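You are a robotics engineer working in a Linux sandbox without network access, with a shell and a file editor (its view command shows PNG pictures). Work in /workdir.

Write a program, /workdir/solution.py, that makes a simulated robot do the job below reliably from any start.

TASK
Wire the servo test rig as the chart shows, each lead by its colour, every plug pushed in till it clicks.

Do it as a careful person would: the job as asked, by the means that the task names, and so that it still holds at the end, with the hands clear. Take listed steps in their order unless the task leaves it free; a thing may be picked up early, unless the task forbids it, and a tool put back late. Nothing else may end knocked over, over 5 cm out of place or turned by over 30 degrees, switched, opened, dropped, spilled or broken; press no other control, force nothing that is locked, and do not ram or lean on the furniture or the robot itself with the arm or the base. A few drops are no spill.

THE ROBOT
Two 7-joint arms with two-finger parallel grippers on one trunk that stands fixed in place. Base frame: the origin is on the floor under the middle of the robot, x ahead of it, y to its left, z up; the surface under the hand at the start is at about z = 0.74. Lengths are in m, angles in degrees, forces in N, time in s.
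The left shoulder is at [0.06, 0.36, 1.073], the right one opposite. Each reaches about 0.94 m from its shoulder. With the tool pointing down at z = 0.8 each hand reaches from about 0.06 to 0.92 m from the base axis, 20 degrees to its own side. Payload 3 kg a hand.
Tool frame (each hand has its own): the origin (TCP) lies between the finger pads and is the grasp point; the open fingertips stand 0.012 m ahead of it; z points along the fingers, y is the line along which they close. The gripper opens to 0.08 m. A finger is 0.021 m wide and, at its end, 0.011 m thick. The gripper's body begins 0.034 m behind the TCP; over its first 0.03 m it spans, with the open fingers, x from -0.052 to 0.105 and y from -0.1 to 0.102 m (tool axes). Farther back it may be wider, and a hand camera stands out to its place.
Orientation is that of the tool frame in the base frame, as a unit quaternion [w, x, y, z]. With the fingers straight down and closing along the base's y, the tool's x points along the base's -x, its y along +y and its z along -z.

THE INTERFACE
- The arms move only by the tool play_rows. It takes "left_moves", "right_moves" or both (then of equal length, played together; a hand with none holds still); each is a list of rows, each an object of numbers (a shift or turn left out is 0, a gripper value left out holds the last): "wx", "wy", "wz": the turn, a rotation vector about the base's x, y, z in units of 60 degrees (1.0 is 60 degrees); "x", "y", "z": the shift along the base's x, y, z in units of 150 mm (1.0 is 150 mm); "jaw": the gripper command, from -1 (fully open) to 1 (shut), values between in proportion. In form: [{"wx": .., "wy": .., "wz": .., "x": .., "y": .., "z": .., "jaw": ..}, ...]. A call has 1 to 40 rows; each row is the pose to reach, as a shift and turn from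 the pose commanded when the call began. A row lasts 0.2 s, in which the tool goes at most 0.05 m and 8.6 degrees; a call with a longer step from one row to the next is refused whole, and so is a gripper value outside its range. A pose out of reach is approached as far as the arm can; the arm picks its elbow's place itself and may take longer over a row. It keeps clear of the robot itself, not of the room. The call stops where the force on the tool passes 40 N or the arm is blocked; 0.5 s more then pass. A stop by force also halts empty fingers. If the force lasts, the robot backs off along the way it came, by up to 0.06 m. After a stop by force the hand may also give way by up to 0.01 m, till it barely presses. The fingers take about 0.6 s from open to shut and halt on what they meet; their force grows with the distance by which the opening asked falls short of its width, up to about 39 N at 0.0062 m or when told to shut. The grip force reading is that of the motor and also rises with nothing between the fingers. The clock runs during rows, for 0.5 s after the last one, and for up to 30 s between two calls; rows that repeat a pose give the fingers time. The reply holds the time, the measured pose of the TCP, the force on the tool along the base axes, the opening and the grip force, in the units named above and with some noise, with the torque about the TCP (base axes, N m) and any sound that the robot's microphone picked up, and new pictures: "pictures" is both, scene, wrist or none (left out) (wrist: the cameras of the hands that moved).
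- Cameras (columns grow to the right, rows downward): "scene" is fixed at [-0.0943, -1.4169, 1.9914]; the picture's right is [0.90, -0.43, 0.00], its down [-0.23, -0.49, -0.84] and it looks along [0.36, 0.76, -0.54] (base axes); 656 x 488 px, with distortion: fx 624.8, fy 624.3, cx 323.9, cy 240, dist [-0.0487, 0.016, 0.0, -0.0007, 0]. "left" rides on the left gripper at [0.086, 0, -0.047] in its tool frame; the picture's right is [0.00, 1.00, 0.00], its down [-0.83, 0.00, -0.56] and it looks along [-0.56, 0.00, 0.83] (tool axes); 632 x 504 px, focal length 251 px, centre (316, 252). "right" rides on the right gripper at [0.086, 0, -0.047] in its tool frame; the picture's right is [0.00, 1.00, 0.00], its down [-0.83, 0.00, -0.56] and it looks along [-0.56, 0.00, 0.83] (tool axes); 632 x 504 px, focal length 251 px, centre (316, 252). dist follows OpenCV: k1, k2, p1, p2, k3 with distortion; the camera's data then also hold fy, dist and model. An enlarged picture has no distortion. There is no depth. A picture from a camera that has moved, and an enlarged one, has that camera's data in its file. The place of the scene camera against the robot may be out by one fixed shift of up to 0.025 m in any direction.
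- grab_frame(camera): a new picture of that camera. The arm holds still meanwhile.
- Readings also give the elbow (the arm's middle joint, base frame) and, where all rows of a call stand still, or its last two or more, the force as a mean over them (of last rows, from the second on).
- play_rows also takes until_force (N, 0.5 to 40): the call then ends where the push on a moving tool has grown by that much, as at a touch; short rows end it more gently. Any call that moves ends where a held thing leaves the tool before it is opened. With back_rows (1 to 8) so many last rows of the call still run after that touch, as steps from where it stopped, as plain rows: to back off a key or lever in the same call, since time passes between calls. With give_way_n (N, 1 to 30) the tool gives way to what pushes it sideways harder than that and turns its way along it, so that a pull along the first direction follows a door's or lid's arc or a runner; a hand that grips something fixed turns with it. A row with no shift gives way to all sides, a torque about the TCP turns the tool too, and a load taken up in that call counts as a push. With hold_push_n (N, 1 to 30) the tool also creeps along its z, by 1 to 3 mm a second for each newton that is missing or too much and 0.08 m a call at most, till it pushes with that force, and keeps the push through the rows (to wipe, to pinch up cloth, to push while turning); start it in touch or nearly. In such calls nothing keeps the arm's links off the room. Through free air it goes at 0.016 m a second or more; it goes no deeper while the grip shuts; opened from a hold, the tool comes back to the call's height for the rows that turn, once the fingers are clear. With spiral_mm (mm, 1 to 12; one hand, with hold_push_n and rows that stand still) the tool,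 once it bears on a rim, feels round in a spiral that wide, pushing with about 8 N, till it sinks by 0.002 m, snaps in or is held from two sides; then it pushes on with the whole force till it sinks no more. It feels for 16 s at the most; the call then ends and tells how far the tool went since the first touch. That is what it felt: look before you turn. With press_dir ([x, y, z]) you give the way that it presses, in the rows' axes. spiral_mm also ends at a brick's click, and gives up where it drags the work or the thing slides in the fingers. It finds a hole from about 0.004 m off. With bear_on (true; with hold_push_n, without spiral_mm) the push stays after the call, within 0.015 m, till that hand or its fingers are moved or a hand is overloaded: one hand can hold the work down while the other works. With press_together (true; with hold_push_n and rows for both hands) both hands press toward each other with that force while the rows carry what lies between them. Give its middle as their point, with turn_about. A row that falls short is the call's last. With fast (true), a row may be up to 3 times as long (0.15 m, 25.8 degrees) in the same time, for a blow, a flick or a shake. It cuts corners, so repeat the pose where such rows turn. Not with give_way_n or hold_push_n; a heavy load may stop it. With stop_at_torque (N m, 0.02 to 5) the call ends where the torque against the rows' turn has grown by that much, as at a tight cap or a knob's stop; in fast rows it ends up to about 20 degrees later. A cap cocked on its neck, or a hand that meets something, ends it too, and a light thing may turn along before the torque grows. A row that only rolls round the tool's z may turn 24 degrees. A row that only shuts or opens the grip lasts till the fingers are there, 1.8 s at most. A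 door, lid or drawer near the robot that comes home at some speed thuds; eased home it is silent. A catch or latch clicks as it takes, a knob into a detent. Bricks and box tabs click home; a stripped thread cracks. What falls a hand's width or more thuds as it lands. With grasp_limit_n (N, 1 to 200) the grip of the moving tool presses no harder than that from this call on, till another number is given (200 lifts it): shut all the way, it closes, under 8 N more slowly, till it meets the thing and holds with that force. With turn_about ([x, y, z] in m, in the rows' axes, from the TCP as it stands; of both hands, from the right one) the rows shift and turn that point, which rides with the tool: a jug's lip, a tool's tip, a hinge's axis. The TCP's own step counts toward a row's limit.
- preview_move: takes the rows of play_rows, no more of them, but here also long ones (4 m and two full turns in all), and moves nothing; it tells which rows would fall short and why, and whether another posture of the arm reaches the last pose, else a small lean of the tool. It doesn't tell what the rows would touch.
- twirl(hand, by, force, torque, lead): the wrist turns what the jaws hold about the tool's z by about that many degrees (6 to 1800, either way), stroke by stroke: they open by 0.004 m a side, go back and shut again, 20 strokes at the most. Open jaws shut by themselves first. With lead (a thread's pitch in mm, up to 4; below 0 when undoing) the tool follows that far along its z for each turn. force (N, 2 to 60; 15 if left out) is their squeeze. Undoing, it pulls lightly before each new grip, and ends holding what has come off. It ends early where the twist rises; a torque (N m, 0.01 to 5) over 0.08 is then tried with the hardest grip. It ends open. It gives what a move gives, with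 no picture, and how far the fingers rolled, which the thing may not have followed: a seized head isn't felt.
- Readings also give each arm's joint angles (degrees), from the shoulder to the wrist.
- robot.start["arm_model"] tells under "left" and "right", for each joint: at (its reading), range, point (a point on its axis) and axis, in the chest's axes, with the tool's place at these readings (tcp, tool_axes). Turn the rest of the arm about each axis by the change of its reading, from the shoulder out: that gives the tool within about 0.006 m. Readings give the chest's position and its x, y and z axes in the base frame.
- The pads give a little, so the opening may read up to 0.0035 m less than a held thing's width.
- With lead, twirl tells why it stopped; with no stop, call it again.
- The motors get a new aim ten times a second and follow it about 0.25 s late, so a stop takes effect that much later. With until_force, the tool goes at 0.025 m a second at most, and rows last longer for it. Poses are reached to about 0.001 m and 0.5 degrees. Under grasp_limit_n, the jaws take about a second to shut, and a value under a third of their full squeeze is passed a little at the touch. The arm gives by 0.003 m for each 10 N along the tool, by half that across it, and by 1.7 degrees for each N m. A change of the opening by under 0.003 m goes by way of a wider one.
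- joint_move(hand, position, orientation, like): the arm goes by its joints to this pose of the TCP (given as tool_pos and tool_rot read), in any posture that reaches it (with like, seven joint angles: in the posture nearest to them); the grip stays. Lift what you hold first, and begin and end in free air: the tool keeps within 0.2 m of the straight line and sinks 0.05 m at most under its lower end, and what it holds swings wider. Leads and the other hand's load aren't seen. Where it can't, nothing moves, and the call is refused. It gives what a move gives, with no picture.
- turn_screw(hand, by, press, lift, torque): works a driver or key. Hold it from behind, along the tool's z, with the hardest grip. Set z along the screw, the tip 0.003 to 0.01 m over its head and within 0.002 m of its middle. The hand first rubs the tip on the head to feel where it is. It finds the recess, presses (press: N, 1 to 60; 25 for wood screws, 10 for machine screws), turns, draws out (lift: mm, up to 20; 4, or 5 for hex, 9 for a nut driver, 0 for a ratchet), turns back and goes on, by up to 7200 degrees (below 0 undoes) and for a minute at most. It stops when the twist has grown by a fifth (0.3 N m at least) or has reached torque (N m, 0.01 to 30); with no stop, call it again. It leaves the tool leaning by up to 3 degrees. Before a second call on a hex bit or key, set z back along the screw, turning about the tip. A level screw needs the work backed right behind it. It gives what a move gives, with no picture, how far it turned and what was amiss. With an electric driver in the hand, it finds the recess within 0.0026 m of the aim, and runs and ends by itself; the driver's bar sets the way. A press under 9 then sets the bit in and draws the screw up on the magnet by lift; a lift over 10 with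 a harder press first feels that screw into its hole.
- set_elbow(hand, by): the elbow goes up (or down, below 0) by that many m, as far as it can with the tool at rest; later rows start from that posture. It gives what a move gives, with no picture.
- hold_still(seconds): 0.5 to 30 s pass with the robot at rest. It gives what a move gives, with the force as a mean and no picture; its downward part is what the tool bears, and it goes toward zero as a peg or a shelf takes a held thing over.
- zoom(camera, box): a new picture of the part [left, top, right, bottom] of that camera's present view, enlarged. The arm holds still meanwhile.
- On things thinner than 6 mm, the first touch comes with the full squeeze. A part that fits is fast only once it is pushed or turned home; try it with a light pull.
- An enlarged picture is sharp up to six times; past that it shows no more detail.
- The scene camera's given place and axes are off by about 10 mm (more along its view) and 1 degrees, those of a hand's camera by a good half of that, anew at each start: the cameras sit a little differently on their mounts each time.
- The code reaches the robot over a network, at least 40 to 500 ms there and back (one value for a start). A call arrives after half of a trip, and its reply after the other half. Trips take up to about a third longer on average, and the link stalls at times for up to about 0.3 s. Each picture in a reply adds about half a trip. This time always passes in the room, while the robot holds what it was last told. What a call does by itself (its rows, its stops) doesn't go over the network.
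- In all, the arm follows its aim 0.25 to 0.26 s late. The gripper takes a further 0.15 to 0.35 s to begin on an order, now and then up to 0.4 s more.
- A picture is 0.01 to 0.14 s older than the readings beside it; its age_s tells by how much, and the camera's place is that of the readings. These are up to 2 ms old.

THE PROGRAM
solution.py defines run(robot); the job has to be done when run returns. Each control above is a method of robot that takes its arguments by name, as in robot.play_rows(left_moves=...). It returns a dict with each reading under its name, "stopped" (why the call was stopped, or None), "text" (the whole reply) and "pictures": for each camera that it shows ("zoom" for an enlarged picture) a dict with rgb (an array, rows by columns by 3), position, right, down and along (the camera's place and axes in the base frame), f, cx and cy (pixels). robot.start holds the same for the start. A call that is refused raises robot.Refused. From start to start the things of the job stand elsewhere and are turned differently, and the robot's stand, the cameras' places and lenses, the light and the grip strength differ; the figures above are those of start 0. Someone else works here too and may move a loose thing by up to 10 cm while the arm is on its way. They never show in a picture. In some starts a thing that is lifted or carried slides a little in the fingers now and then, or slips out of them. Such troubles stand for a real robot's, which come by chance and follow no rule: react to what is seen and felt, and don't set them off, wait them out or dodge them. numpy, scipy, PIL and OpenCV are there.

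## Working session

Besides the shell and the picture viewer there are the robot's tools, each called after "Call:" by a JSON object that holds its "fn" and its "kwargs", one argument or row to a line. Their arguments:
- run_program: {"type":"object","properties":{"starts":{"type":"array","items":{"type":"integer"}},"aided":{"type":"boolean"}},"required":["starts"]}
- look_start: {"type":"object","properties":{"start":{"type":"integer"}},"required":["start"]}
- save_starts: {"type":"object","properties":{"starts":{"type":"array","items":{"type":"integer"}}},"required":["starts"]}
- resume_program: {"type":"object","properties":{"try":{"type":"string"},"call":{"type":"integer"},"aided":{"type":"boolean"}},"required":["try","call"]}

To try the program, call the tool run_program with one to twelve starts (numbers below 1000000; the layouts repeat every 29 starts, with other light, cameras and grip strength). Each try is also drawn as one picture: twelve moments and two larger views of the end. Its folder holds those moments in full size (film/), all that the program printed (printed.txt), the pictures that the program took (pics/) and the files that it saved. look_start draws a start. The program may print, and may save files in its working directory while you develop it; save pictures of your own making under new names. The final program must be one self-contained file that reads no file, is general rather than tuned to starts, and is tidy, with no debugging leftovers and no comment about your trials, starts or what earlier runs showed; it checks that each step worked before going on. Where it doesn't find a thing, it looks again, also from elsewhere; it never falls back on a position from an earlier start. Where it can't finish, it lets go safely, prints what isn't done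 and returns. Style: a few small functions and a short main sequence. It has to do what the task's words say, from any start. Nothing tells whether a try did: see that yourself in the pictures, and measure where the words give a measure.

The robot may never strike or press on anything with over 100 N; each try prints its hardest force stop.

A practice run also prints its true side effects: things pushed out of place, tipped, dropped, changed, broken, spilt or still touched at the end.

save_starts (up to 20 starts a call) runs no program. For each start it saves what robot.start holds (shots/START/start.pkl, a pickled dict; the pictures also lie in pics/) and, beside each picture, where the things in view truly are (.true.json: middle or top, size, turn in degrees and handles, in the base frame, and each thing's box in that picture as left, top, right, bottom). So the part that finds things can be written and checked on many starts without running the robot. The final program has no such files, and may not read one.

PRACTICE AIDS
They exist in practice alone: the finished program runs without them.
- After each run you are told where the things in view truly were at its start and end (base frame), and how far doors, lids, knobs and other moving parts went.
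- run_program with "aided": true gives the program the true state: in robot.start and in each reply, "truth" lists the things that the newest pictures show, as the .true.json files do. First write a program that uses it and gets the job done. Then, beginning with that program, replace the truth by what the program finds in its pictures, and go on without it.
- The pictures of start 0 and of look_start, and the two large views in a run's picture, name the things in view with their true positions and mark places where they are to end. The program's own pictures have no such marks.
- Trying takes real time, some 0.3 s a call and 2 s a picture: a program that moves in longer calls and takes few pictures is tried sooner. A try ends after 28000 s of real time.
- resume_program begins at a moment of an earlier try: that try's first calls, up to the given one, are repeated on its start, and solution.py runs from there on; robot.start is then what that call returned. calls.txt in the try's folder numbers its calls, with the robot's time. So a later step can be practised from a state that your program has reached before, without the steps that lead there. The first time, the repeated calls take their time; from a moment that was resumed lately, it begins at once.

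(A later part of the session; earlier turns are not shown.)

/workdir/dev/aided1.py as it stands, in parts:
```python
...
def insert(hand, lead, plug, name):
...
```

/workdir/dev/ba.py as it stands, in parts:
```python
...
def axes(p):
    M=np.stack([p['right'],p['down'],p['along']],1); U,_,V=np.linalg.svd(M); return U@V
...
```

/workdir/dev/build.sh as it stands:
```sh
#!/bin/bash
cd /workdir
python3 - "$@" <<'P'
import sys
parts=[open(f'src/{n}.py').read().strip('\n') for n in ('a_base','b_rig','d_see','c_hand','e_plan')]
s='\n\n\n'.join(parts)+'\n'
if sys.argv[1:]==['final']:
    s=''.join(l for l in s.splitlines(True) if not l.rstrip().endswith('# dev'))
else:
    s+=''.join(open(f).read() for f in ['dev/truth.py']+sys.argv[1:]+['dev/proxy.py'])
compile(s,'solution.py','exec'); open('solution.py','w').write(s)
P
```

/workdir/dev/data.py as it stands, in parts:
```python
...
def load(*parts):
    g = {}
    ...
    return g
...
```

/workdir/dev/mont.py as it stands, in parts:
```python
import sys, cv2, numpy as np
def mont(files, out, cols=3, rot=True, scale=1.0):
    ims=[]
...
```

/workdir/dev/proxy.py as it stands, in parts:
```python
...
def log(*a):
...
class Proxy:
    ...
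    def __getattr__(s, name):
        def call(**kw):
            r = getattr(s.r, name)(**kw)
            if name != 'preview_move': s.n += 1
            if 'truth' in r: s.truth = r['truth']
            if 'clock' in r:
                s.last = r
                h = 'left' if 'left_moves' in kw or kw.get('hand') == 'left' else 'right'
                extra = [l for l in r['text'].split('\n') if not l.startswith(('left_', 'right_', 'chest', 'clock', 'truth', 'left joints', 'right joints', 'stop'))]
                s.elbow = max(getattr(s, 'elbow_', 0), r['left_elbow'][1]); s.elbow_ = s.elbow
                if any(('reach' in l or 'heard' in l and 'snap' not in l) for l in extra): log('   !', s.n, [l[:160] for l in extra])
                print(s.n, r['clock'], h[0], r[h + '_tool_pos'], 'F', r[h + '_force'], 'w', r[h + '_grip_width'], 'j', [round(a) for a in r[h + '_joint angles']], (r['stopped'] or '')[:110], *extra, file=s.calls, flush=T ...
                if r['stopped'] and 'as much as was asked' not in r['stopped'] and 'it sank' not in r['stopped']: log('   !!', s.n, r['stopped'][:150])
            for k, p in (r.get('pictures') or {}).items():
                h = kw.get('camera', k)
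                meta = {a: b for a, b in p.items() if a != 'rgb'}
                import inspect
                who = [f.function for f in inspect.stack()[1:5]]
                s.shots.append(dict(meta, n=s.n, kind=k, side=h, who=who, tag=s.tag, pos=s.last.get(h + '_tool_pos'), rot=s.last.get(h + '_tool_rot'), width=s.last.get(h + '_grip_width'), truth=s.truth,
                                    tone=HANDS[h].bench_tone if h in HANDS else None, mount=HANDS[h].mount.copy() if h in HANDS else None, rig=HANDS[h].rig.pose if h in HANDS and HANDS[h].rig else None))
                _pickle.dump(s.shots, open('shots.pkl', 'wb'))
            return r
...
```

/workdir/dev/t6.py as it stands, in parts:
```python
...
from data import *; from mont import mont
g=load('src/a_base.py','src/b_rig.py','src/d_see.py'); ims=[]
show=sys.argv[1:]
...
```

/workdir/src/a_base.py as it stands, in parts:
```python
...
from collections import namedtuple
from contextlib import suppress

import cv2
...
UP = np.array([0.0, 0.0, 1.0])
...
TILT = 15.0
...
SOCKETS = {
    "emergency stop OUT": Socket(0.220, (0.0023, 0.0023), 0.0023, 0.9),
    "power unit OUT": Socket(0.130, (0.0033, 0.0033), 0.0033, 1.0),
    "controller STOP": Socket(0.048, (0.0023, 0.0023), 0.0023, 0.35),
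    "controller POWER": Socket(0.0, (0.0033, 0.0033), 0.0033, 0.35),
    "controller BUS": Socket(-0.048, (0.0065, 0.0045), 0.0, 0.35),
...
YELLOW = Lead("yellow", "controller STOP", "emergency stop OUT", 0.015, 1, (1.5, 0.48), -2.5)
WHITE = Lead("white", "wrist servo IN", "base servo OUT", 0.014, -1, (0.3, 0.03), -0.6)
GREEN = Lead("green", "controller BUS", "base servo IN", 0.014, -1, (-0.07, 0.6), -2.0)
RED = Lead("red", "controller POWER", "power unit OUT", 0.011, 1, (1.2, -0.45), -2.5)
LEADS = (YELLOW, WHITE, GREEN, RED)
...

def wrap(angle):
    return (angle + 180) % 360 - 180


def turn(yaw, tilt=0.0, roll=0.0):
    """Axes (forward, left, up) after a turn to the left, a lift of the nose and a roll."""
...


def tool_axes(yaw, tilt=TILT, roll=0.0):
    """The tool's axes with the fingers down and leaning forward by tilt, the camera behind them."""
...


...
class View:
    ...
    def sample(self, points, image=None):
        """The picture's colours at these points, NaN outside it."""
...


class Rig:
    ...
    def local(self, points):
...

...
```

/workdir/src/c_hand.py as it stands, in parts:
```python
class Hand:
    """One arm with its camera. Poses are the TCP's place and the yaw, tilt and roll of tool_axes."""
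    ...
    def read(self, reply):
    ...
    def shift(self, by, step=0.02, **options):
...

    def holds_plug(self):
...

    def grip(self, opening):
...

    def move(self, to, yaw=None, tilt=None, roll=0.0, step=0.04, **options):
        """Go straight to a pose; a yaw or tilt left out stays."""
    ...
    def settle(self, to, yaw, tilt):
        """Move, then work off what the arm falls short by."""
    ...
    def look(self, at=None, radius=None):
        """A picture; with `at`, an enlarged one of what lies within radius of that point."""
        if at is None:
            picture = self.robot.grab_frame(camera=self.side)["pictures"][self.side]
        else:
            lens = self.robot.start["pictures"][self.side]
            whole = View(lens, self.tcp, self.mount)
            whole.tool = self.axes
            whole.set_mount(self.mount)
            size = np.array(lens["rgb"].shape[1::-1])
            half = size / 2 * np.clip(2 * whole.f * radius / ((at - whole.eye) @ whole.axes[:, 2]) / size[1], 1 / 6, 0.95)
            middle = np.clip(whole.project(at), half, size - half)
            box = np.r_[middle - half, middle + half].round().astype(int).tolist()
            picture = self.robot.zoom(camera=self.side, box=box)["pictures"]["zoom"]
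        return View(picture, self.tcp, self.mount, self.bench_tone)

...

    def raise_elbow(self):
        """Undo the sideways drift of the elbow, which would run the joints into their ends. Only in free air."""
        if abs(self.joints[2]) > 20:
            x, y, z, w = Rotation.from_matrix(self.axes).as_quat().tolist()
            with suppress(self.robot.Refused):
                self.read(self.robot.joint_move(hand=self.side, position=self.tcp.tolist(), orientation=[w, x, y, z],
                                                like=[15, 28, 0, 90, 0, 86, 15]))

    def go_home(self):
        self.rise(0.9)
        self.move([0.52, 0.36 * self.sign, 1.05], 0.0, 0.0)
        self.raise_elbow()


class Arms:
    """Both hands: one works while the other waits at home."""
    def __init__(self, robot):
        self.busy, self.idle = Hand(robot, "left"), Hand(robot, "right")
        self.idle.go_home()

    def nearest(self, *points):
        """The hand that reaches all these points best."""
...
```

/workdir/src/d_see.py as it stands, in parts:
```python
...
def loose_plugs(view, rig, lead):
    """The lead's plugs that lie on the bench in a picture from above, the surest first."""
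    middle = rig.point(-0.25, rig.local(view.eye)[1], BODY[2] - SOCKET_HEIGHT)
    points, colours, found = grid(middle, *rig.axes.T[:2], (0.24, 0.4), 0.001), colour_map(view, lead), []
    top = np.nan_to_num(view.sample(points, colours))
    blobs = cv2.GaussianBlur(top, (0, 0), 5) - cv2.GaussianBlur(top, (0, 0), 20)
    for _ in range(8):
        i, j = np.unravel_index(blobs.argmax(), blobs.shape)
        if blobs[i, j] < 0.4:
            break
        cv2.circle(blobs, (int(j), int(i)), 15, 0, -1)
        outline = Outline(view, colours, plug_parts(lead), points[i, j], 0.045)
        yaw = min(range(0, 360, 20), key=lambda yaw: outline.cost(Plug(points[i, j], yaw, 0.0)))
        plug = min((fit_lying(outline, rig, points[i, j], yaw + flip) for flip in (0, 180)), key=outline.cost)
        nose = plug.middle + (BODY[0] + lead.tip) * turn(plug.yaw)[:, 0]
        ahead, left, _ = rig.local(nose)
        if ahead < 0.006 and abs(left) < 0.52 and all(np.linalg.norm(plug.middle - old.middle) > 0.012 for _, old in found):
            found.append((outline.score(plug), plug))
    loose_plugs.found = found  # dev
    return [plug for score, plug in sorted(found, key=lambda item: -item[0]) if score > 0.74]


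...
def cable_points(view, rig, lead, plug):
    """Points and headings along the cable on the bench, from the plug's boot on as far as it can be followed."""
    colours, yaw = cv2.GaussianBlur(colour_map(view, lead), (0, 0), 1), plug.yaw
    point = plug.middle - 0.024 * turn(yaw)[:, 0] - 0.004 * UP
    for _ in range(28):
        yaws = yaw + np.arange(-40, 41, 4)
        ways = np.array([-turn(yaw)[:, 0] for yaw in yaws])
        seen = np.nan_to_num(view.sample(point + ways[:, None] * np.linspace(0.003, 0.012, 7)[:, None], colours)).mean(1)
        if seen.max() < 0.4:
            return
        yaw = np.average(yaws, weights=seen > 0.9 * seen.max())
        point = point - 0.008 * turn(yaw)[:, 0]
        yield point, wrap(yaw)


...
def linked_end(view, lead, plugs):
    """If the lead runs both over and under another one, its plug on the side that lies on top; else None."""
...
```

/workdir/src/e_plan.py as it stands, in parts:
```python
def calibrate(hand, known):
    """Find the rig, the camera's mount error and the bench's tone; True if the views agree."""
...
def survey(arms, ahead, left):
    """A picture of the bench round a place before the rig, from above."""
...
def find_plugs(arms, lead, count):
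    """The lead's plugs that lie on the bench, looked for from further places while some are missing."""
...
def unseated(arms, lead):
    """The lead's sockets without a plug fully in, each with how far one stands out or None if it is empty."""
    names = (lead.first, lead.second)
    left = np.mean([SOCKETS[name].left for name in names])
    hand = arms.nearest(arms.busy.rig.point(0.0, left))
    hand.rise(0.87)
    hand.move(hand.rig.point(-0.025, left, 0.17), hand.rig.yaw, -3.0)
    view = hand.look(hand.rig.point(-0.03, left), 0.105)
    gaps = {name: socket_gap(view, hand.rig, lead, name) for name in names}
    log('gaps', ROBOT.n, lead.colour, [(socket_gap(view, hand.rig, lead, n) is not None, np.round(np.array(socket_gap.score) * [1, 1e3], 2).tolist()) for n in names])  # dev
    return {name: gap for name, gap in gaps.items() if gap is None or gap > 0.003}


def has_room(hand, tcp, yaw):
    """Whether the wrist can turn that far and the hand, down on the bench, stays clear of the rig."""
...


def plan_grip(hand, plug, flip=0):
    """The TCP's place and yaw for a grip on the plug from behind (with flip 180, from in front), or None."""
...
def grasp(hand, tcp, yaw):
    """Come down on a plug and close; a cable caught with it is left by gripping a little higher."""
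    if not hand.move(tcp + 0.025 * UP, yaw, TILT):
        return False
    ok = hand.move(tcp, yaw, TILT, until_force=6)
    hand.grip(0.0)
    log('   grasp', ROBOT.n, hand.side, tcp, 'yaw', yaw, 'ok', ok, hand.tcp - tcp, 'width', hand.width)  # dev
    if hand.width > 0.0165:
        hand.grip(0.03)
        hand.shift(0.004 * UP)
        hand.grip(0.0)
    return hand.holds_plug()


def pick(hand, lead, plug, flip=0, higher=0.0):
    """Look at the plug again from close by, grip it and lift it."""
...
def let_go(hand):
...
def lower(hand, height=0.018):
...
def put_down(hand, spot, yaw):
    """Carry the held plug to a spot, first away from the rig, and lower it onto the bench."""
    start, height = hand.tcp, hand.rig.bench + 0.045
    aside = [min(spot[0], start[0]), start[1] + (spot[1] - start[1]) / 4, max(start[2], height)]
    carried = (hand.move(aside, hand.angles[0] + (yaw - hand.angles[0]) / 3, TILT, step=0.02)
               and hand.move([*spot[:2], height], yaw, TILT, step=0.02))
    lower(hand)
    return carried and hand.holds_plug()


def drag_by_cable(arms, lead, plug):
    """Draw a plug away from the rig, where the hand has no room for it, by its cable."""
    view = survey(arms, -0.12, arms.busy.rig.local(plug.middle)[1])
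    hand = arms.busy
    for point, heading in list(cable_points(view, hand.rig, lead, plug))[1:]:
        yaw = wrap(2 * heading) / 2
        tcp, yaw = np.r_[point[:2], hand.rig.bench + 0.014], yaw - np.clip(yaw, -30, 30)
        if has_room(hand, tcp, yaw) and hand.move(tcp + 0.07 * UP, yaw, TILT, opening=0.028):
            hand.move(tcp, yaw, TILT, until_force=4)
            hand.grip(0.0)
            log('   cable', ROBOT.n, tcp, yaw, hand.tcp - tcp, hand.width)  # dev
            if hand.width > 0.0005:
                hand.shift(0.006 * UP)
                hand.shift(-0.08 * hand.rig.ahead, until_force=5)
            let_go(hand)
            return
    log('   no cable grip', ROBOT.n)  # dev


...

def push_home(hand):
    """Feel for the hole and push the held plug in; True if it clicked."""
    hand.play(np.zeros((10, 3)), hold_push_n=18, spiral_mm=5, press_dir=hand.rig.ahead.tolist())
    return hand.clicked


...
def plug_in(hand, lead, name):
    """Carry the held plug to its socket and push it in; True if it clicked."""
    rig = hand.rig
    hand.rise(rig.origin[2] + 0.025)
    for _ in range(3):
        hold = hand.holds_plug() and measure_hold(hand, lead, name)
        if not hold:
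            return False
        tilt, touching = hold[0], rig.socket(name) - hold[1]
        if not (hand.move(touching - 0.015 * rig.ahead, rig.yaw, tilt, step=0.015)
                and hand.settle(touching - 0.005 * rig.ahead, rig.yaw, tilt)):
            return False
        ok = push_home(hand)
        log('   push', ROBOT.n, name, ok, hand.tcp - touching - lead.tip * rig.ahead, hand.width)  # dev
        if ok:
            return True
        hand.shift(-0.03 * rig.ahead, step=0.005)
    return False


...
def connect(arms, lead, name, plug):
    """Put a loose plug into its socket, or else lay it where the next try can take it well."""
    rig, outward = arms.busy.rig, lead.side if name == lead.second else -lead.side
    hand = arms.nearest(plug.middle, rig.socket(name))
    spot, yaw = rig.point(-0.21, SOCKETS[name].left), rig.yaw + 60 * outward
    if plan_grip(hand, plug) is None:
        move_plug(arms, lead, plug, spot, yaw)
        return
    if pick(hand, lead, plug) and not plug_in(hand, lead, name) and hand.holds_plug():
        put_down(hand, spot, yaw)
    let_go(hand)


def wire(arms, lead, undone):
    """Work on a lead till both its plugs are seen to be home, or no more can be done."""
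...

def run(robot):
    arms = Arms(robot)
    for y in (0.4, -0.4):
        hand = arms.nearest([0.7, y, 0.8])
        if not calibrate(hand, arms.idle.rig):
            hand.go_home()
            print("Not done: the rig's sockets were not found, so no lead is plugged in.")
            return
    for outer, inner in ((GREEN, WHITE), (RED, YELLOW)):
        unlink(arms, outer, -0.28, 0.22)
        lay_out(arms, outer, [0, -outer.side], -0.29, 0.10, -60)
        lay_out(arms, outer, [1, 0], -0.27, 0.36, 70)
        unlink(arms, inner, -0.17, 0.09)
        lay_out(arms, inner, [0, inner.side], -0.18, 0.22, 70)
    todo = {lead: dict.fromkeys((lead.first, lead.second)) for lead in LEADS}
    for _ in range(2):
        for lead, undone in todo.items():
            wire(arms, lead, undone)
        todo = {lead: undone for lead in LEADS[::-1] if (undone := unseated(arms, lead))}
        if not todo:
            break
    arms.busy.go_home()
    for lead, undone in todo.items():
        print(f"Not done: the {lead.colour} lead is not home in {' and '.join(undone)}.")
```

View /workdir/pics/m.png

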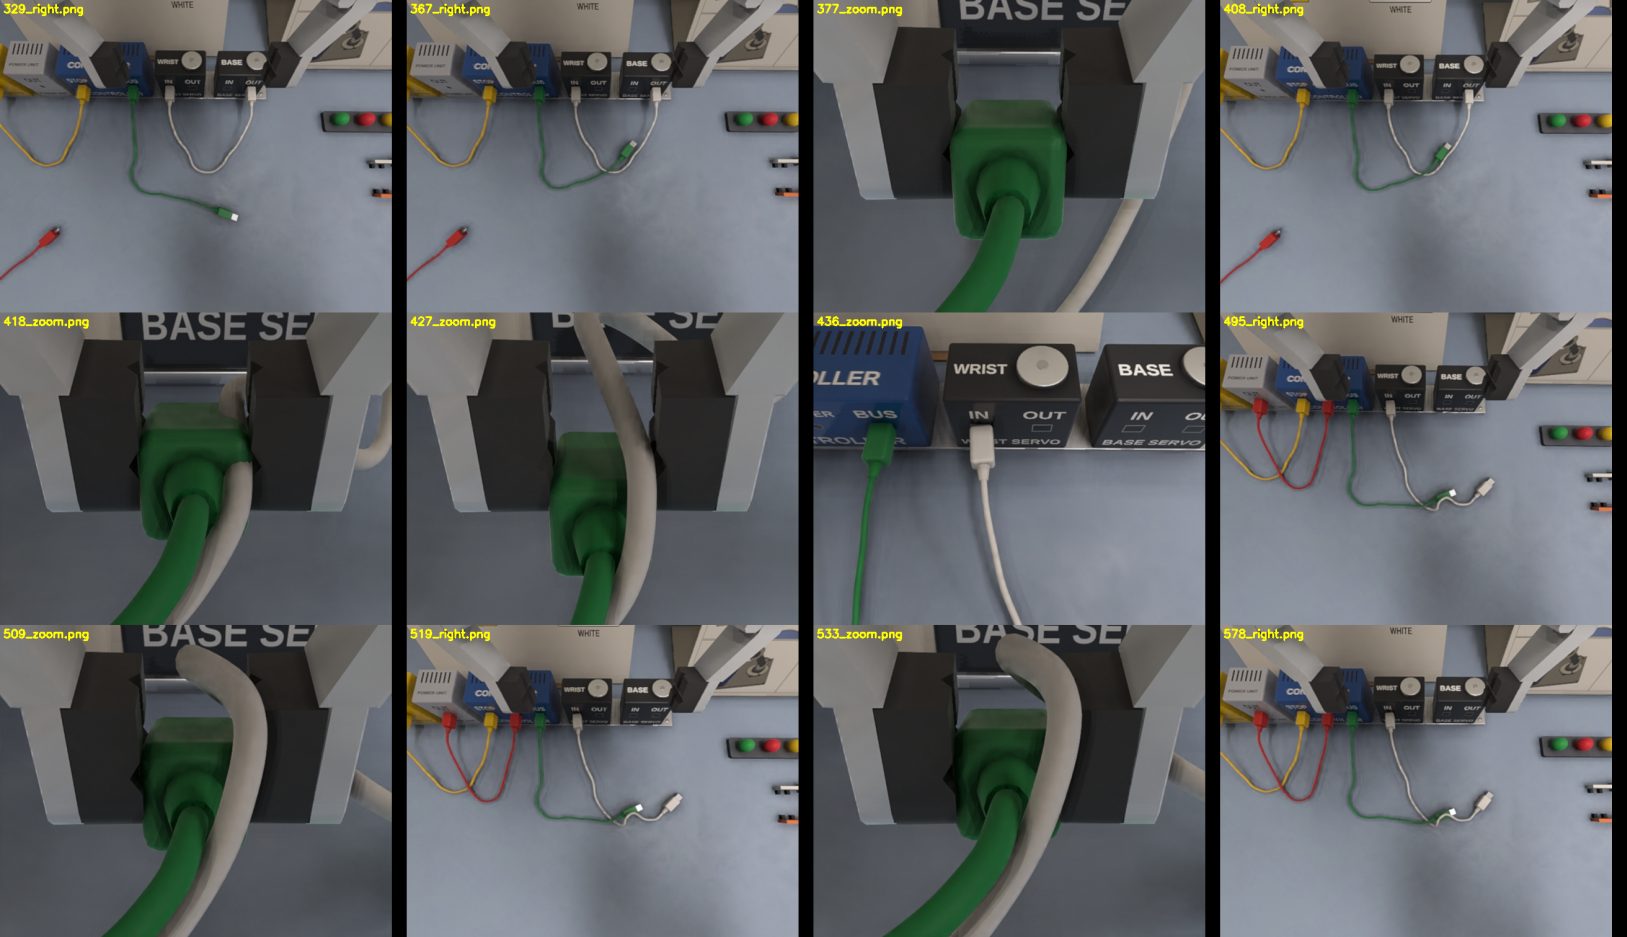

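```bash
cd /workdir; ls shots | head -40; cat > dev/fk.py <<'E'
import pickle, numpy as np
from scipy.spatial.transform import Rotation as R
def model(start='0', side='left'):
    s = pickle.load(open(f'/workdir/shots/{start}/start.pkl','rb')); return s, s['arm_model'][side]
def fk(m, chest, q):
    J = m['joints'] if 'joints' in m else m
    P = np.array([j['point'] for j in J] + [m['tcp']], float); A = np.array([j['axis'] for j in J], float)
    for i, j in enumerate(J):
        r = R.from_rotvec(A[i] * np.radians(q[i] - j['at'])).as_matrix()
        P[i+1:] = (P[i+1:] - P[i]) @ r.T + P[i]; A[i+1:] = A[i+1:] @ r.T
    return P + chest
if __name__ == '__main__':
    s, m = model('13'); print(m.keys() if isinstance(m, dict) else m)
    for q in ([50, -7, -15, 118, -17, 62, 68], [54, -30, -35, 137, -18, 53, 2], [45, 31, -18, 136, 95, 8, -92]):
        print(fk(m, s['chest position'], q).round(3))
E
python3 dev/fk.py; python3 -c "
import sys; sys.path.insert(0,'dev')
from mont import mont
import glob
mont(['runs/018_start13/film/04_162s.png','runs/018_start13/film/00_0s.png']+sorted(glob.glob('runs/018_start42/film/0[34]*')),'pics/m.png',2,False,1)"
```

```text
0
1
10
11
12
13
14
15
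16
17
18
19
2
20
21
22
23
24
25
26
27
28
29
3
30
31
4
5
6
7
8
9
dict_keys(['at', 'range', 'point', 'axis', 'slides', 'tcp', 'tool_axes'])Traceback (most recent call last):
  File "/workdir/dev/fk.py", line 15, in <module>
    print(fk(m, s['chest position'], q).round(3))
          ~~^^^^^^^^^^^^^^^^^^^^^^^^^^^
  File "/workdir/dev/fk.py", line 7, in fk
    P = np.array([j['point'] for j in J] + [m['tcp']], float); A = np.array([j['axis'] for j in J], float)
                  ~^^^^^^^^^
TypeError: string indices must be integers, not 'str'
```

View /workdir/pics/m.png

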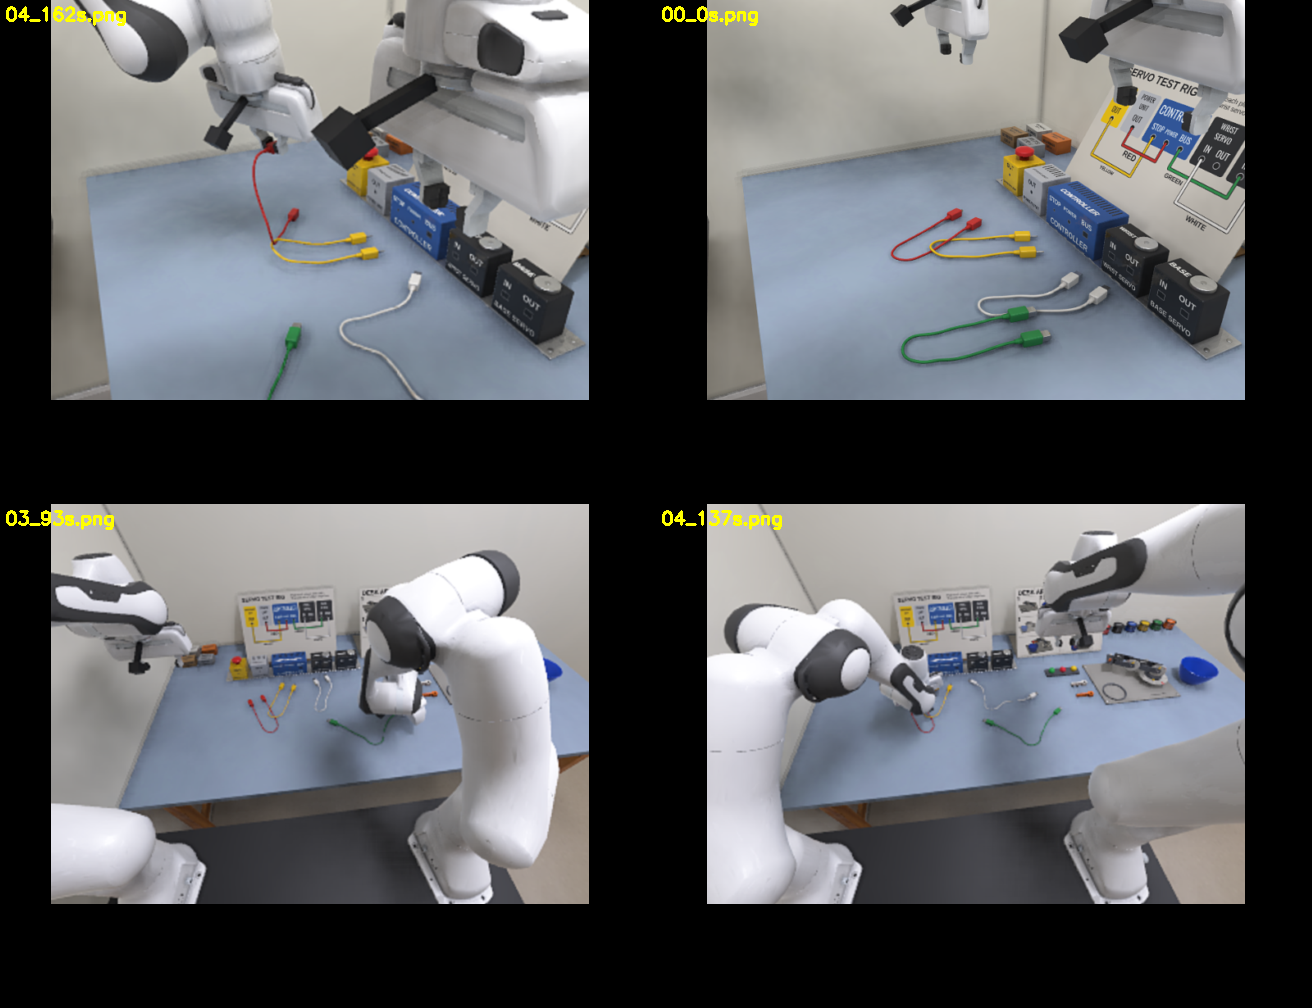

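```bash
cd /workdir; cat > dev/fk.py <<'E'
import pickle, numpy as np
from scipy.spatial.transform import Rotation as R
def model(start='0', side='left'):
    s = pickle.load(open(f'/workdir/shots/{start}/start.pkl','rb')); return s, s['arm_model'][side]
def fk(m, chest, q):
    P = np.array(list(m['point']) + [m['tcp']], float); A = np.array(m['axis'], float)
    for i in range(7):
        r = R.from_rotvec(A[i] * np.radians(q[i] - m['at'][i])).as_matrix()
        P[i+1:] = (P[i+1:] - P[i]) @ r.T + P[i]; A[i+1:] = A[i+1:] @ r.T
    return P + chest, A
if __name__ == '__main__':
    s, m = model('13'); print(m['range'], s['chest position'])
    for q in ([50, -7, -15, 118, -17, 62, 68], [54, -30, -35, 137, -18, 53, 2], [45, 31, -18, 136, 95, 8, -92]):
        print(np.hstack([np.vstack([a, [[0]*3]]) if len(a) == 7 else a for a in fk(m, s['chest position'], q)]).round(3))
E
python3 dev/fk.py; grep -n "^10[7-9] \|^11[0-3] " runs/018_start42/moves.txt | cut -c1-400
```

```text
[[-164.0, 164.0], [-99.0, 99.0], [-164.0, 164.0], [6.0, 174.0], [-164.0, 164.0], [-33.0, 179.0], [-209.0, 119.0]] [-0.0, 0.0, 1.0732]
[[ 0.06   0.36   1.073  0.     0.    -1.   ]
 [ 0.06   0.36   1.073  0.766  0.643  0.   ]
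 [ 0.035  0.389  1.387  0.078 -0.093 -0.993]
 [ 0.102  0.343  1.397  0.575  0.818 -0.032]
 [ 0.419  0.118  1.334 -0.756  0.546  0.362]
 [ 0.419  0.118  1.334  0.641  0.728  0.242]
 [ 0.508  0.07   1.24  -0.239 -0.111  0.965]
 [ 0.532  0.081  1.144  0.     0.     0.   ]]
[[ 0.06   0.36   1.073  0.     0.    -1.   ]
 [ 0.06   0.36   1.073  0.809  0.588  0.   ]
 [-0.033  0.488  1.347  0.294 -0.405 -0.866]
 [ 0.04   0.468  1.381  0.371  0.883 -0.287]
 [ 0.39   0.301  1.318 -0.816  0.457  0.354]
 [ 0.39   0.301  1.318  0.49   0.872  0.002]
 [ 0.49   0.245  1.24  -0.245  0.135  0.96 ]
 [ 0.514  0.232  1.144  0.     0.     0.   ]]
[[ 0.06   0.36   1.073  0.     0.    -1.   ]
 [ 0.06   0.36   1.073  0.707  0.707  0.   ]
 [ 0.175  0.245  1.344 -0.364  0.364 -0.857]
 [ 0.241  0.215  1.304  0.485  0.86   0.159]
 [ 0.42   0.178  0.956 -0.29  -0.013  0.957]
 [ 0.42   0.178  0.956 -0.864  0.434 -0.256]
 [ 0.484  0.245  0.853 -0.23   0.112  0.967]
 [ 0.507  0.234  0.756  0.     0.     0.   ]]
78:107 139.3 l [0.634, 0.1303, 0.7841] F [0.0, 0.4, 0.5] w 0.0149 j [37, 37, -14, 117, -10, 18, 62]  head pan, tilt: [-6.8, 48.4]
79:108 142.6 l [0.5364, 0.0812, 0.9397] F [0.2, -0.2, -0.4] w 0.0149 j [50, 9, -18, 131, -18, 34, 74]  head pan, tilt: [-6.8, 48.4]
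80:109 146.2 l [0.5373, 0.0836, 1.14] F [-0.4, -1.0, -0.6] w 0.0149 j [50, -6, -15, 117, -17, 62, 68]  head pan, tilt: [-6.8, 48.4]
81:110 149.9 l [0.5087, 0.2317, 1.137] F [-0.5, 0.4, -0.9] w 0.0149 j [51, -29, -32, 138, -16, 53, -1] stopped in row 12 (left hand): the arm was blocked (forearm on something outside); the commanded pose is now t the left forearm leant on something, up to 65 N head pan, tilt: [-6.8, 48.4] hardest press of base, trunk or arm so far: 60 N
82:111 165.6 l [0.5074, 0.231, 0.7573] F [-0.1, -0.3, 0.1] w 0.0149 j [42, 30, -15, 136, 94, 7, -92]  head pan, tilt: [-6.8, 48.4] hardest press of base, trunk or arm so far: 60 N
83:112 166.8 l [0.5073, 0.231, 0.7572] F [0.7, 0.4, -0.2] w 0.0301 j [42, 30, -15, 136, 94, 7, -92]  head pan, tilt: [-6.8, 48.4] hardest press of base, trunk or arm so far: 60 N
84:113 168.3 l [0.5002, 0.2314, 0.8087] F [-0.2, -0.6, -0.3] w 0.0301 j [46, 20, -19, 144, 74, 7, -74]  head pan, tilt: [-6.8, 48.4] hardest press of base, trunk or arm so far: 60 N
```

```bash
cd /workdir; cat > dev/elb.py <<'E'
import sys, glob, re; sys.path.insert(0,'/workdir/dev')
from fk import *
s, m = model('0')
for pre in sys.argv[1:]:
  for d in sorted(glob.glob(f'/workdir/runs/{pre}_start*')):
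    try: y0 = float(re.search(r'calib left \[.*?\] \d+ \[.*?, (.*?),', open(d+'/log.txt').read()).group(1))
    except Exception: continue
    best = []
    for l in open(d+'/moves.txt'):
        t = l.split()
        if t[2] != 'l': continue
        q = eval(re.search(r' j (\[.*?\])', l).group(1)); P, A = fk(m, s['chest position'], q)
        best.append((round(P[2:7,1].max() - y0, 3), int(P[2:7,1].argmax())+2, t[0], ' '.join(t[3:6]), q))
    print(d.split('/')[-1], round(y0,3), *max(best))
E
python3 dev/elb.py 010 011 012 018
```

```text
011_start103 0.065 0.38 2 91 [0.4661, 0.1652, 0.8719] [-56, 19, 71, 153, -34, 13, -14]
011_start211 0.065 0.369 2 92 [0.6496, 0.235, 0.9868] [-23, 37, 43, 86, -16, 90, 23]
011_start29 0.165 0.341 6 104 [0.4879, 0.5251, 0.8694] [60, 24, -71, 150, 34, 17, 31]
011_start302 0.065 0.364 2 91 [0.6489, 0.2345, 0.9868] [-22, 36, 42, 87, -15, 90, 22]
011_start41 0.065 0.366 2 91 [0.6519, 0.2354, 0.9859] [-22, 37, 42, 86, -16, 90, 23]
011_start48 0.165 0.34 6 100 [0.4951, 0.5252, 0.7838] [31, 32, -38, 144, 48, 6, 22]
012_start62 0.065 0.369 2 92 [0.65, 0.234, 0.9867] [-23, 37, 44, 86, -17, 90, 24]
012_start64 0.115 0.338 6 105 [0.4864, 0.4741, 0.8085] [44, 26, -46, 151, 34, 7, 39]
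012_start65 0.065 0.358 2 92 [0.6516, 0.2356, 0.9875] [-20, 36, 40, 86, -14, 90, 22]
012_start68 0.065 0.349 2 92 [0.6492, 0.2352, 0.9863] [-18, 34, 36, 87, -12, 89, 20]
012_start69 0.065 0.343 2 92 [0.6503, 0.2347, 0.9861] [-16, 34, 34, 86, -11, 89, 20]
012_start72 0.065 0.371 2 92 [0.649, 0.2333, 0.984] [-23, 38, 45, 86, -17, 90, 24]
012_start76 0.065 0.34 2 92 [0.6486, 0.2335, 0.9871] [-15, 34, 33, 87, -10, 89, 19]
012_start78 0.066 0.365 2 92 [0.6499, 0.2353, 0.9868] [-22, 37, 43, 86, -16, 90, 23]
012_start79 0.114 0.339 6 102 [0.4939, 0.4734, 0.7869] [41, 31, -41, 147, 46, 7, 31]
012_start80 0.065 0.371 2 92 [0.6517, 0.2376, 0.9873] [-23, 38, 44, 86, -17, 91, 23]
012_start81 0.115 0.339 6 103 [0.4914, 0.4735, 0.7598] [29, 32, -30, 146, 40, 2, 34]
012_start82 0.066 0.376 2 92 [0.6486, 0.2358, 0.986] [-25, 38, 46, 86, -18, 90, 24]
018_start1 0.115 0.336 6 143 [0.4871, 0.4751, 0.8689] [71, 23, -75, 153, 28, 17, 42]
018_start12 0.065 0.366 2 149 [0.6493, 0.2341, 0.9868] [-22, 37, 42, 87, -16, 90, 23]
018_start13 0.015 0.472 2 95 [0.5109, 0.2287, 1.1389] [54, -30, -35, 137, -18, 53, 2]
018_start27 0.065 0.351 2 102 [0.649, 0.2344, 0.9862] [-18, 35, 37, 86, -13, 90, 21]
018_start28 0.116 0.345 2 100 [0.466, 0.217, 0.8695] [-69, 20, 77, 156, -33, 12, -23]
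018_start42 0.015 0.464 2 110 [0.5087, 0.2317, 1.137] [51, -29, -32, 138, -16, 53, -1]
018_start70 0.065 0.371 2 119 [0.6516, 0.2345, 0.9854] [-23, 38, 44, 86, -16, 90, 23]
018_start9 0.115 0.345 2 129 [0.6513, 0.2851, 0.9879] [-31, 38, 48, 87, -20, 91, 21]
```

```bash
cd /workdir; cp -r src dev/src_018; python3 - <<'E'
import re
def sub(path, old, new):
    s = open(path).read(); assert s.count(old) == 1, (path, old, s.count(old)); open(path, 'w').write(s.replace(old, new))
c, e, a, d = 'src/c_hand.py', 'src/e_plan.py', 'src/a_base.py', 'src/d_see.py'
sub(a, "from contextlib import suppress\n", "")
s = open(c).read(); i, j = s.index('    def raise_elbow'), s.index('    def go_home')
open(c, 'w').write(s[:i] + '''    def swing(self, to, axes):
        """Go by the joints to a pose in free air, ending with the elbow upright and so clear of the walls."""
        x, y, z, w = Rotation.from_matrix(axes).as_quat().tolist()
        try:
            return self.read(self.robot.joint_move(hand=self.side, position=to.tolist(), orientation=[w, x, y, z],
                                                   like=[15, 28, 0, 90, 0, 86, 15]))
        except self.robot.Refused:
            return False

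    def raise_elbow(self):
        """Undo the sideways drift of the elbow, which would run the joints into their ends."""
        if abs(self.joints[2]) > 20:
            self.swing(self.tcp, self.axes)

''' + s[j:])
sub(c, '''            half = size / 2 * np.clip(2 * whole.f * radius / ((at - whole.eye) @ whole.axes[:, 2]) / size[1], 1 / 6, 0.95)
''', '''            depth = (at - whole.eye) @ whole.axes[:, 2]
            half = size / 2 * np.clip(2 * whole.f * radius / depth / size[1], 1 / 6, 0.95)
''')
sub(c, '''        self.busy, self.idle = Hand(robot, "left"), Hand(robot, "right")
        self.idle.go_home()
''', '''        self.busy, self.idle = Hand(robot, "left"), Hand(robot, "right")
''')
sub(d, '''        if ahead < 0.006 and abs(left) < 0.52 and all(np.linalg.norm(plug.middle - old.middle) > 0.012 for _, old in found):
''', '''        new = all(np.linalg.norm(plug.middle - old.middle) > 0.012 for _, old in found)
        if new and ahead < 0.006 and abs(left) < 0.52:
''')
sub(d, '''        seen = np.nan_to_num(view.sample(point + ways[:, None] * np.linspace(0.003, 0.012, 7)[:, None], colours)).mean(1)
''', '''        rays = point + ways[:, None] * np.linspace(0.003, 0.012, 7)[:, None]
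        seen = np.nan_to_num(view.sample(rays, colours)).mean(1)
''')
sub(e, '''    ok = hand.move(tcp, yaw, TILT, until_force=6)
    hand.grip(0.0)
    log('   grasp', ROBOT.n, hand.side, tcp, 'yaw', yaw, 'ok', ok, hand.tcp - tcp, 'width', hand.width)  # dev
''', '''    hand.move(tcp, yaw, TILT, until_force=6)
    hand.grip(0.0)
    log('   grasp', ROBOT.n, hand.side, tcp, 'yaw', yaw, hand.tcp - tcp, 'width', hand.width)  # dev
''')
sub(e, "hand.angles[0]) / 3, TILT, step=0.02)", "hand.angles[0]) / 3, TILT, until_force=6)")
s = open(e).read(); i, j = s.index('def drag_by_cable'), s.index('def push_home')
s = s[:i] + '''def drag_by_cable(arms, lead, plug, spot):
    """Draw a plug from where the hand has no room for it to a spot, by its cable."""
    view = survey(arms, -0.12, arms.busy.rig.local(plug.middle)[1])
    hand = arms.busy
    for point, heading in list(cable_points(view, hand.rig, lead, plug))[1:]:
        yaw = wrap(2 * heading) / 2
        tcp, yaw = np.r_[point[:2], hand.rig.bench + 0.014], yaw - np.clip(yaw, -30, 30)
        if has_room(hand, tcp, yaw) and hand.move(tcp + 0.07 * UP, yaw, TILT, opening=0.028):
            hand.move(tcp, yaw, TILT, until_force=4)
            hand.grip(0.0)
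            log('   cable', ROBOT.n, tcp, yaw, hand.tcp - tcp, hand.width)  # dev
            if hand.width > 0.0005 and hand.shift(0.02 * UP - 0.02 * hand.rig.ahead):
                way = (spot - plug.middle) * [1, 1, 0] + 0.02 * hand.rig.ahead
                hand.shift(way * min(1, 0.15 / np.linalg.norm(way)), until_force=5)
                hand.shift(-0.016 * UP, until_force=5)
            let_go(hand)
            return
    log('   no cable grip', ROBOT.n)  # dev


def move_plug(arms, lead, plug, spot, yaw):
    """Lay a plug at a spot, pointing this way; False if it only got part of the way."""
    hand = arms.nearest(plug.middle, spot)
    for flip in (0, 180):
        if plan_grip(hand, plug, flip):
            laid = pick(hand, lead, plug, flip, 0.0022) and put_down(hand, spot, np.clip(wrap(yaw - flip), -95, 95))
            let_go(hand)
            return laid
    drag_by_cable(arms, lead, plug, spot)
    return False


def move_farthest(arms, lead, point, spot, yaw):
    """Lay the plug that is farthest from a point at a spot, pointing outward by yaw."""
    for _ in range(3):
        plugs = sorted(find_plugs(arms, lead, 2), key=lambda plug: np.linalg.norm(plug.middle - point))
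        if not plugs or move_plug(arms, lead, plugs[-1], spot, arms.busy.rig.yaw + lead.side * yaw):
            return


def draw_free(hand, plug, start, end):
    """Lift the held plug till its lead hangs free, then lay the lead down stretched from start to end."""
    def above(point, height):
        return np.r_[point[:2], hand.rig.bench + height]

    def carry(point, height):
        return hand.holds_plug() and hand.move(above(point, height), step=0.015)

    behind, yaw = plug.middle - 0.11 * turn(plug.yaw)[:, 0], hand.rig.yaw + 80 * np.sign(end[1] - start[1])
    return (carry(behind, 0.2) and carry(behind, 0.4) and hand.swing(above(start, 0.4), tool_axes(yaw))
            and carry(start, 0.29) and carry(0.45 * start + 0.55 * end, 0.21) and carry(end, 0.045))


def unlink(arms, lead, spot):
    """If the lead is hooked round another one, draw it out and lay it across a spot."""
    for _ in range(2):
        plugs = find_plugs(arms, lead, 2)
        if len(plugs) < 2:
            return
        view = arms.busy.look(np.mean([plug.middle - 0.09 * turn(plug.yaw)[:, 0] for plug in plugs], 0), 0.13)
        plug = linked_end(view, lead, plugs)
        log('linked', ROBOT.n, lead.colour, plug and plug.middle, [p.middle.round(3).tolist() for p in plugs])  # dev
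        if plug is None:
            return
        half = 0.135 * np.sign(plug.middle[1] - np.mean([end.middle[1] for end in plugs])) * arms.busy.rig.axes[:, 1]
        hand = arms.nearest(plug.middle, spot + half)
        if plan_grip(hand, plug) is None:
            return
        if pick(hand, lead, plug):
            draw_free(hand, plug, spot - half, spot + half)
            lower(hand)
        let_go(hand)


def lay_out(arms, outer, inner):
    """Spread the two leads of one side of the rig: the outer one well back, the inner one before it."""
    def place(lead, ahead, outward):
        return arms.busy.rig.point(ahead, SOCKETS[lead.first].left + lead.side * outward)

    unlink(arms, outer, place(outer, -0.28, 0.22))
    move_farthest(arms, outer, place(outer, 0.0, 10.0), place(outer, -0.29, 0.10), -60)
    move_farthest(arms, outer, place(outer, -0.29, 0.10), place(outer, -0.27, 0.36), 70)
    unlink(arms, inner, place(inner, -0.17, 0.09))
    move_farthest(arms, inner, place(inner, 0.0, -10.0), place(inner, -0.18, 0.22), 70)


''' + s[j:]
s = s[:s.index('def run(')] + '''def wire_all(arms):
    """Wire every lead and look them all over, with one round of repairs; the result is what is still undone."""
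    todo = {lead: dict.fromkeys((lead.first, lead.second)) for lead in LEADS}
    for _ in range(2):
        for lead, undone in todo.items():
            wire(arms, lead, undone)
        todo = {lead: undone for lead in LEADS[::-1] if (undone := unseated(arms, lead))}
        if not todo:
            break
    return [f"the {lead.colour} lead is not home in {' and '.join(undone)}" for lead, undone in todo.items()]


def do_job(arms):
    arms.idle.go_home()
    for y in (0.4, -0.4):
        hand = arms.nearest([0.7, y, 0.8])
        if not calibrate(hand, arms.idle.rig):
            return ["the rig's sockets were not found, so no lead is plugged in"]
    lay_out(arms, GREEN, WHITE)
    lay_out(arms, RED, YELLOW)
    return wire_all(arms)


def run(robot):
    arms = Arms(robot)
    try:
        faults = do_job(arms)
    except robot.Refused as refusal:
        faults = [f"the wiring was broken off, as the robot refused a call ({refusal})"]
        if arms.busy.holds_plug():
            lower(arms.busy)
        arms.busy.grip(0.03)
    arms.busy.go_home()
    for fault in faults:
        print(f"Not done: {fault}.")
'''
open(e, 'w').write(s)
sub(e, '''        if not (hand.move(touching - 0.015 * rig.ahead, rig.yaw, tilt, step=0.015)
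                and hand.settle(touching - 0.005 * rig.ahead, rig.yaw, tilt)):
            return False
        ok = push_home(hand)
        log('   push', ROBOT.n, name, ok, hand.tcp - touching - lead.tip * rig.ahead, hand.width)  # dev
        if ok:
            return True
''', '''        if not (hand.move(touching - 0.015 * rig.ahead, rig.yaw, tilt, step=0.015)
                and hand.settle(touching - 0.005 * rig.ahead, rig.yaw, tilt) and hand.holds_plug()):
            return False
        if push_home(hand):
            log('   push', ROBOT.n, name, True, hand.tcp - touching - lead.tip * rig.ahead, hand.width)  # dev
            return True
        log('   push', ROBOT.n, name, False, hand.tcp - touching - lead.tip * rig.ahead, hand.width)  # dev
''')
sub(e, '''    spot, yaw = rig.point(-0.21, SOCKETS[name].left), rig.yaw + 60 * outward
''', '''    spot, yaw = rig.point(-0.19, between_sockets(lead)), rig.yaw + 60 * outward
''')
sub(e, '''    names = (lead.first, lead.second)
    left = np.mean([SOCKETS[name].left for name in names])
''', '''    names, left = (lead.first, lead.second), between_sockets(lead)
''')
sub(a, '''def wrap(angle):''', '''def between_sockets(lead):
    return (SOCKETS[lead.first].left + SOCKETS[lead.second].left) / 2


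def wrap(angle):''')
sub(e, '''        if arms.busy.holds_plug():
            lower(arms.busy)
''', '''        lower(arms.busy)
''')
sub('dev/proxy.py', "('reach' in l or 'heard'", "('reach' in l or 'leant' in l or 'heard'")
E
dev/build.sh final; awk 'length>120' solution.py; python3 -m pyflakes solution.py 2>&1 | head; dev/build.sh; wc -l solution.py
```

```text
python3.13: No module named pyflakes
853 solution.py
```

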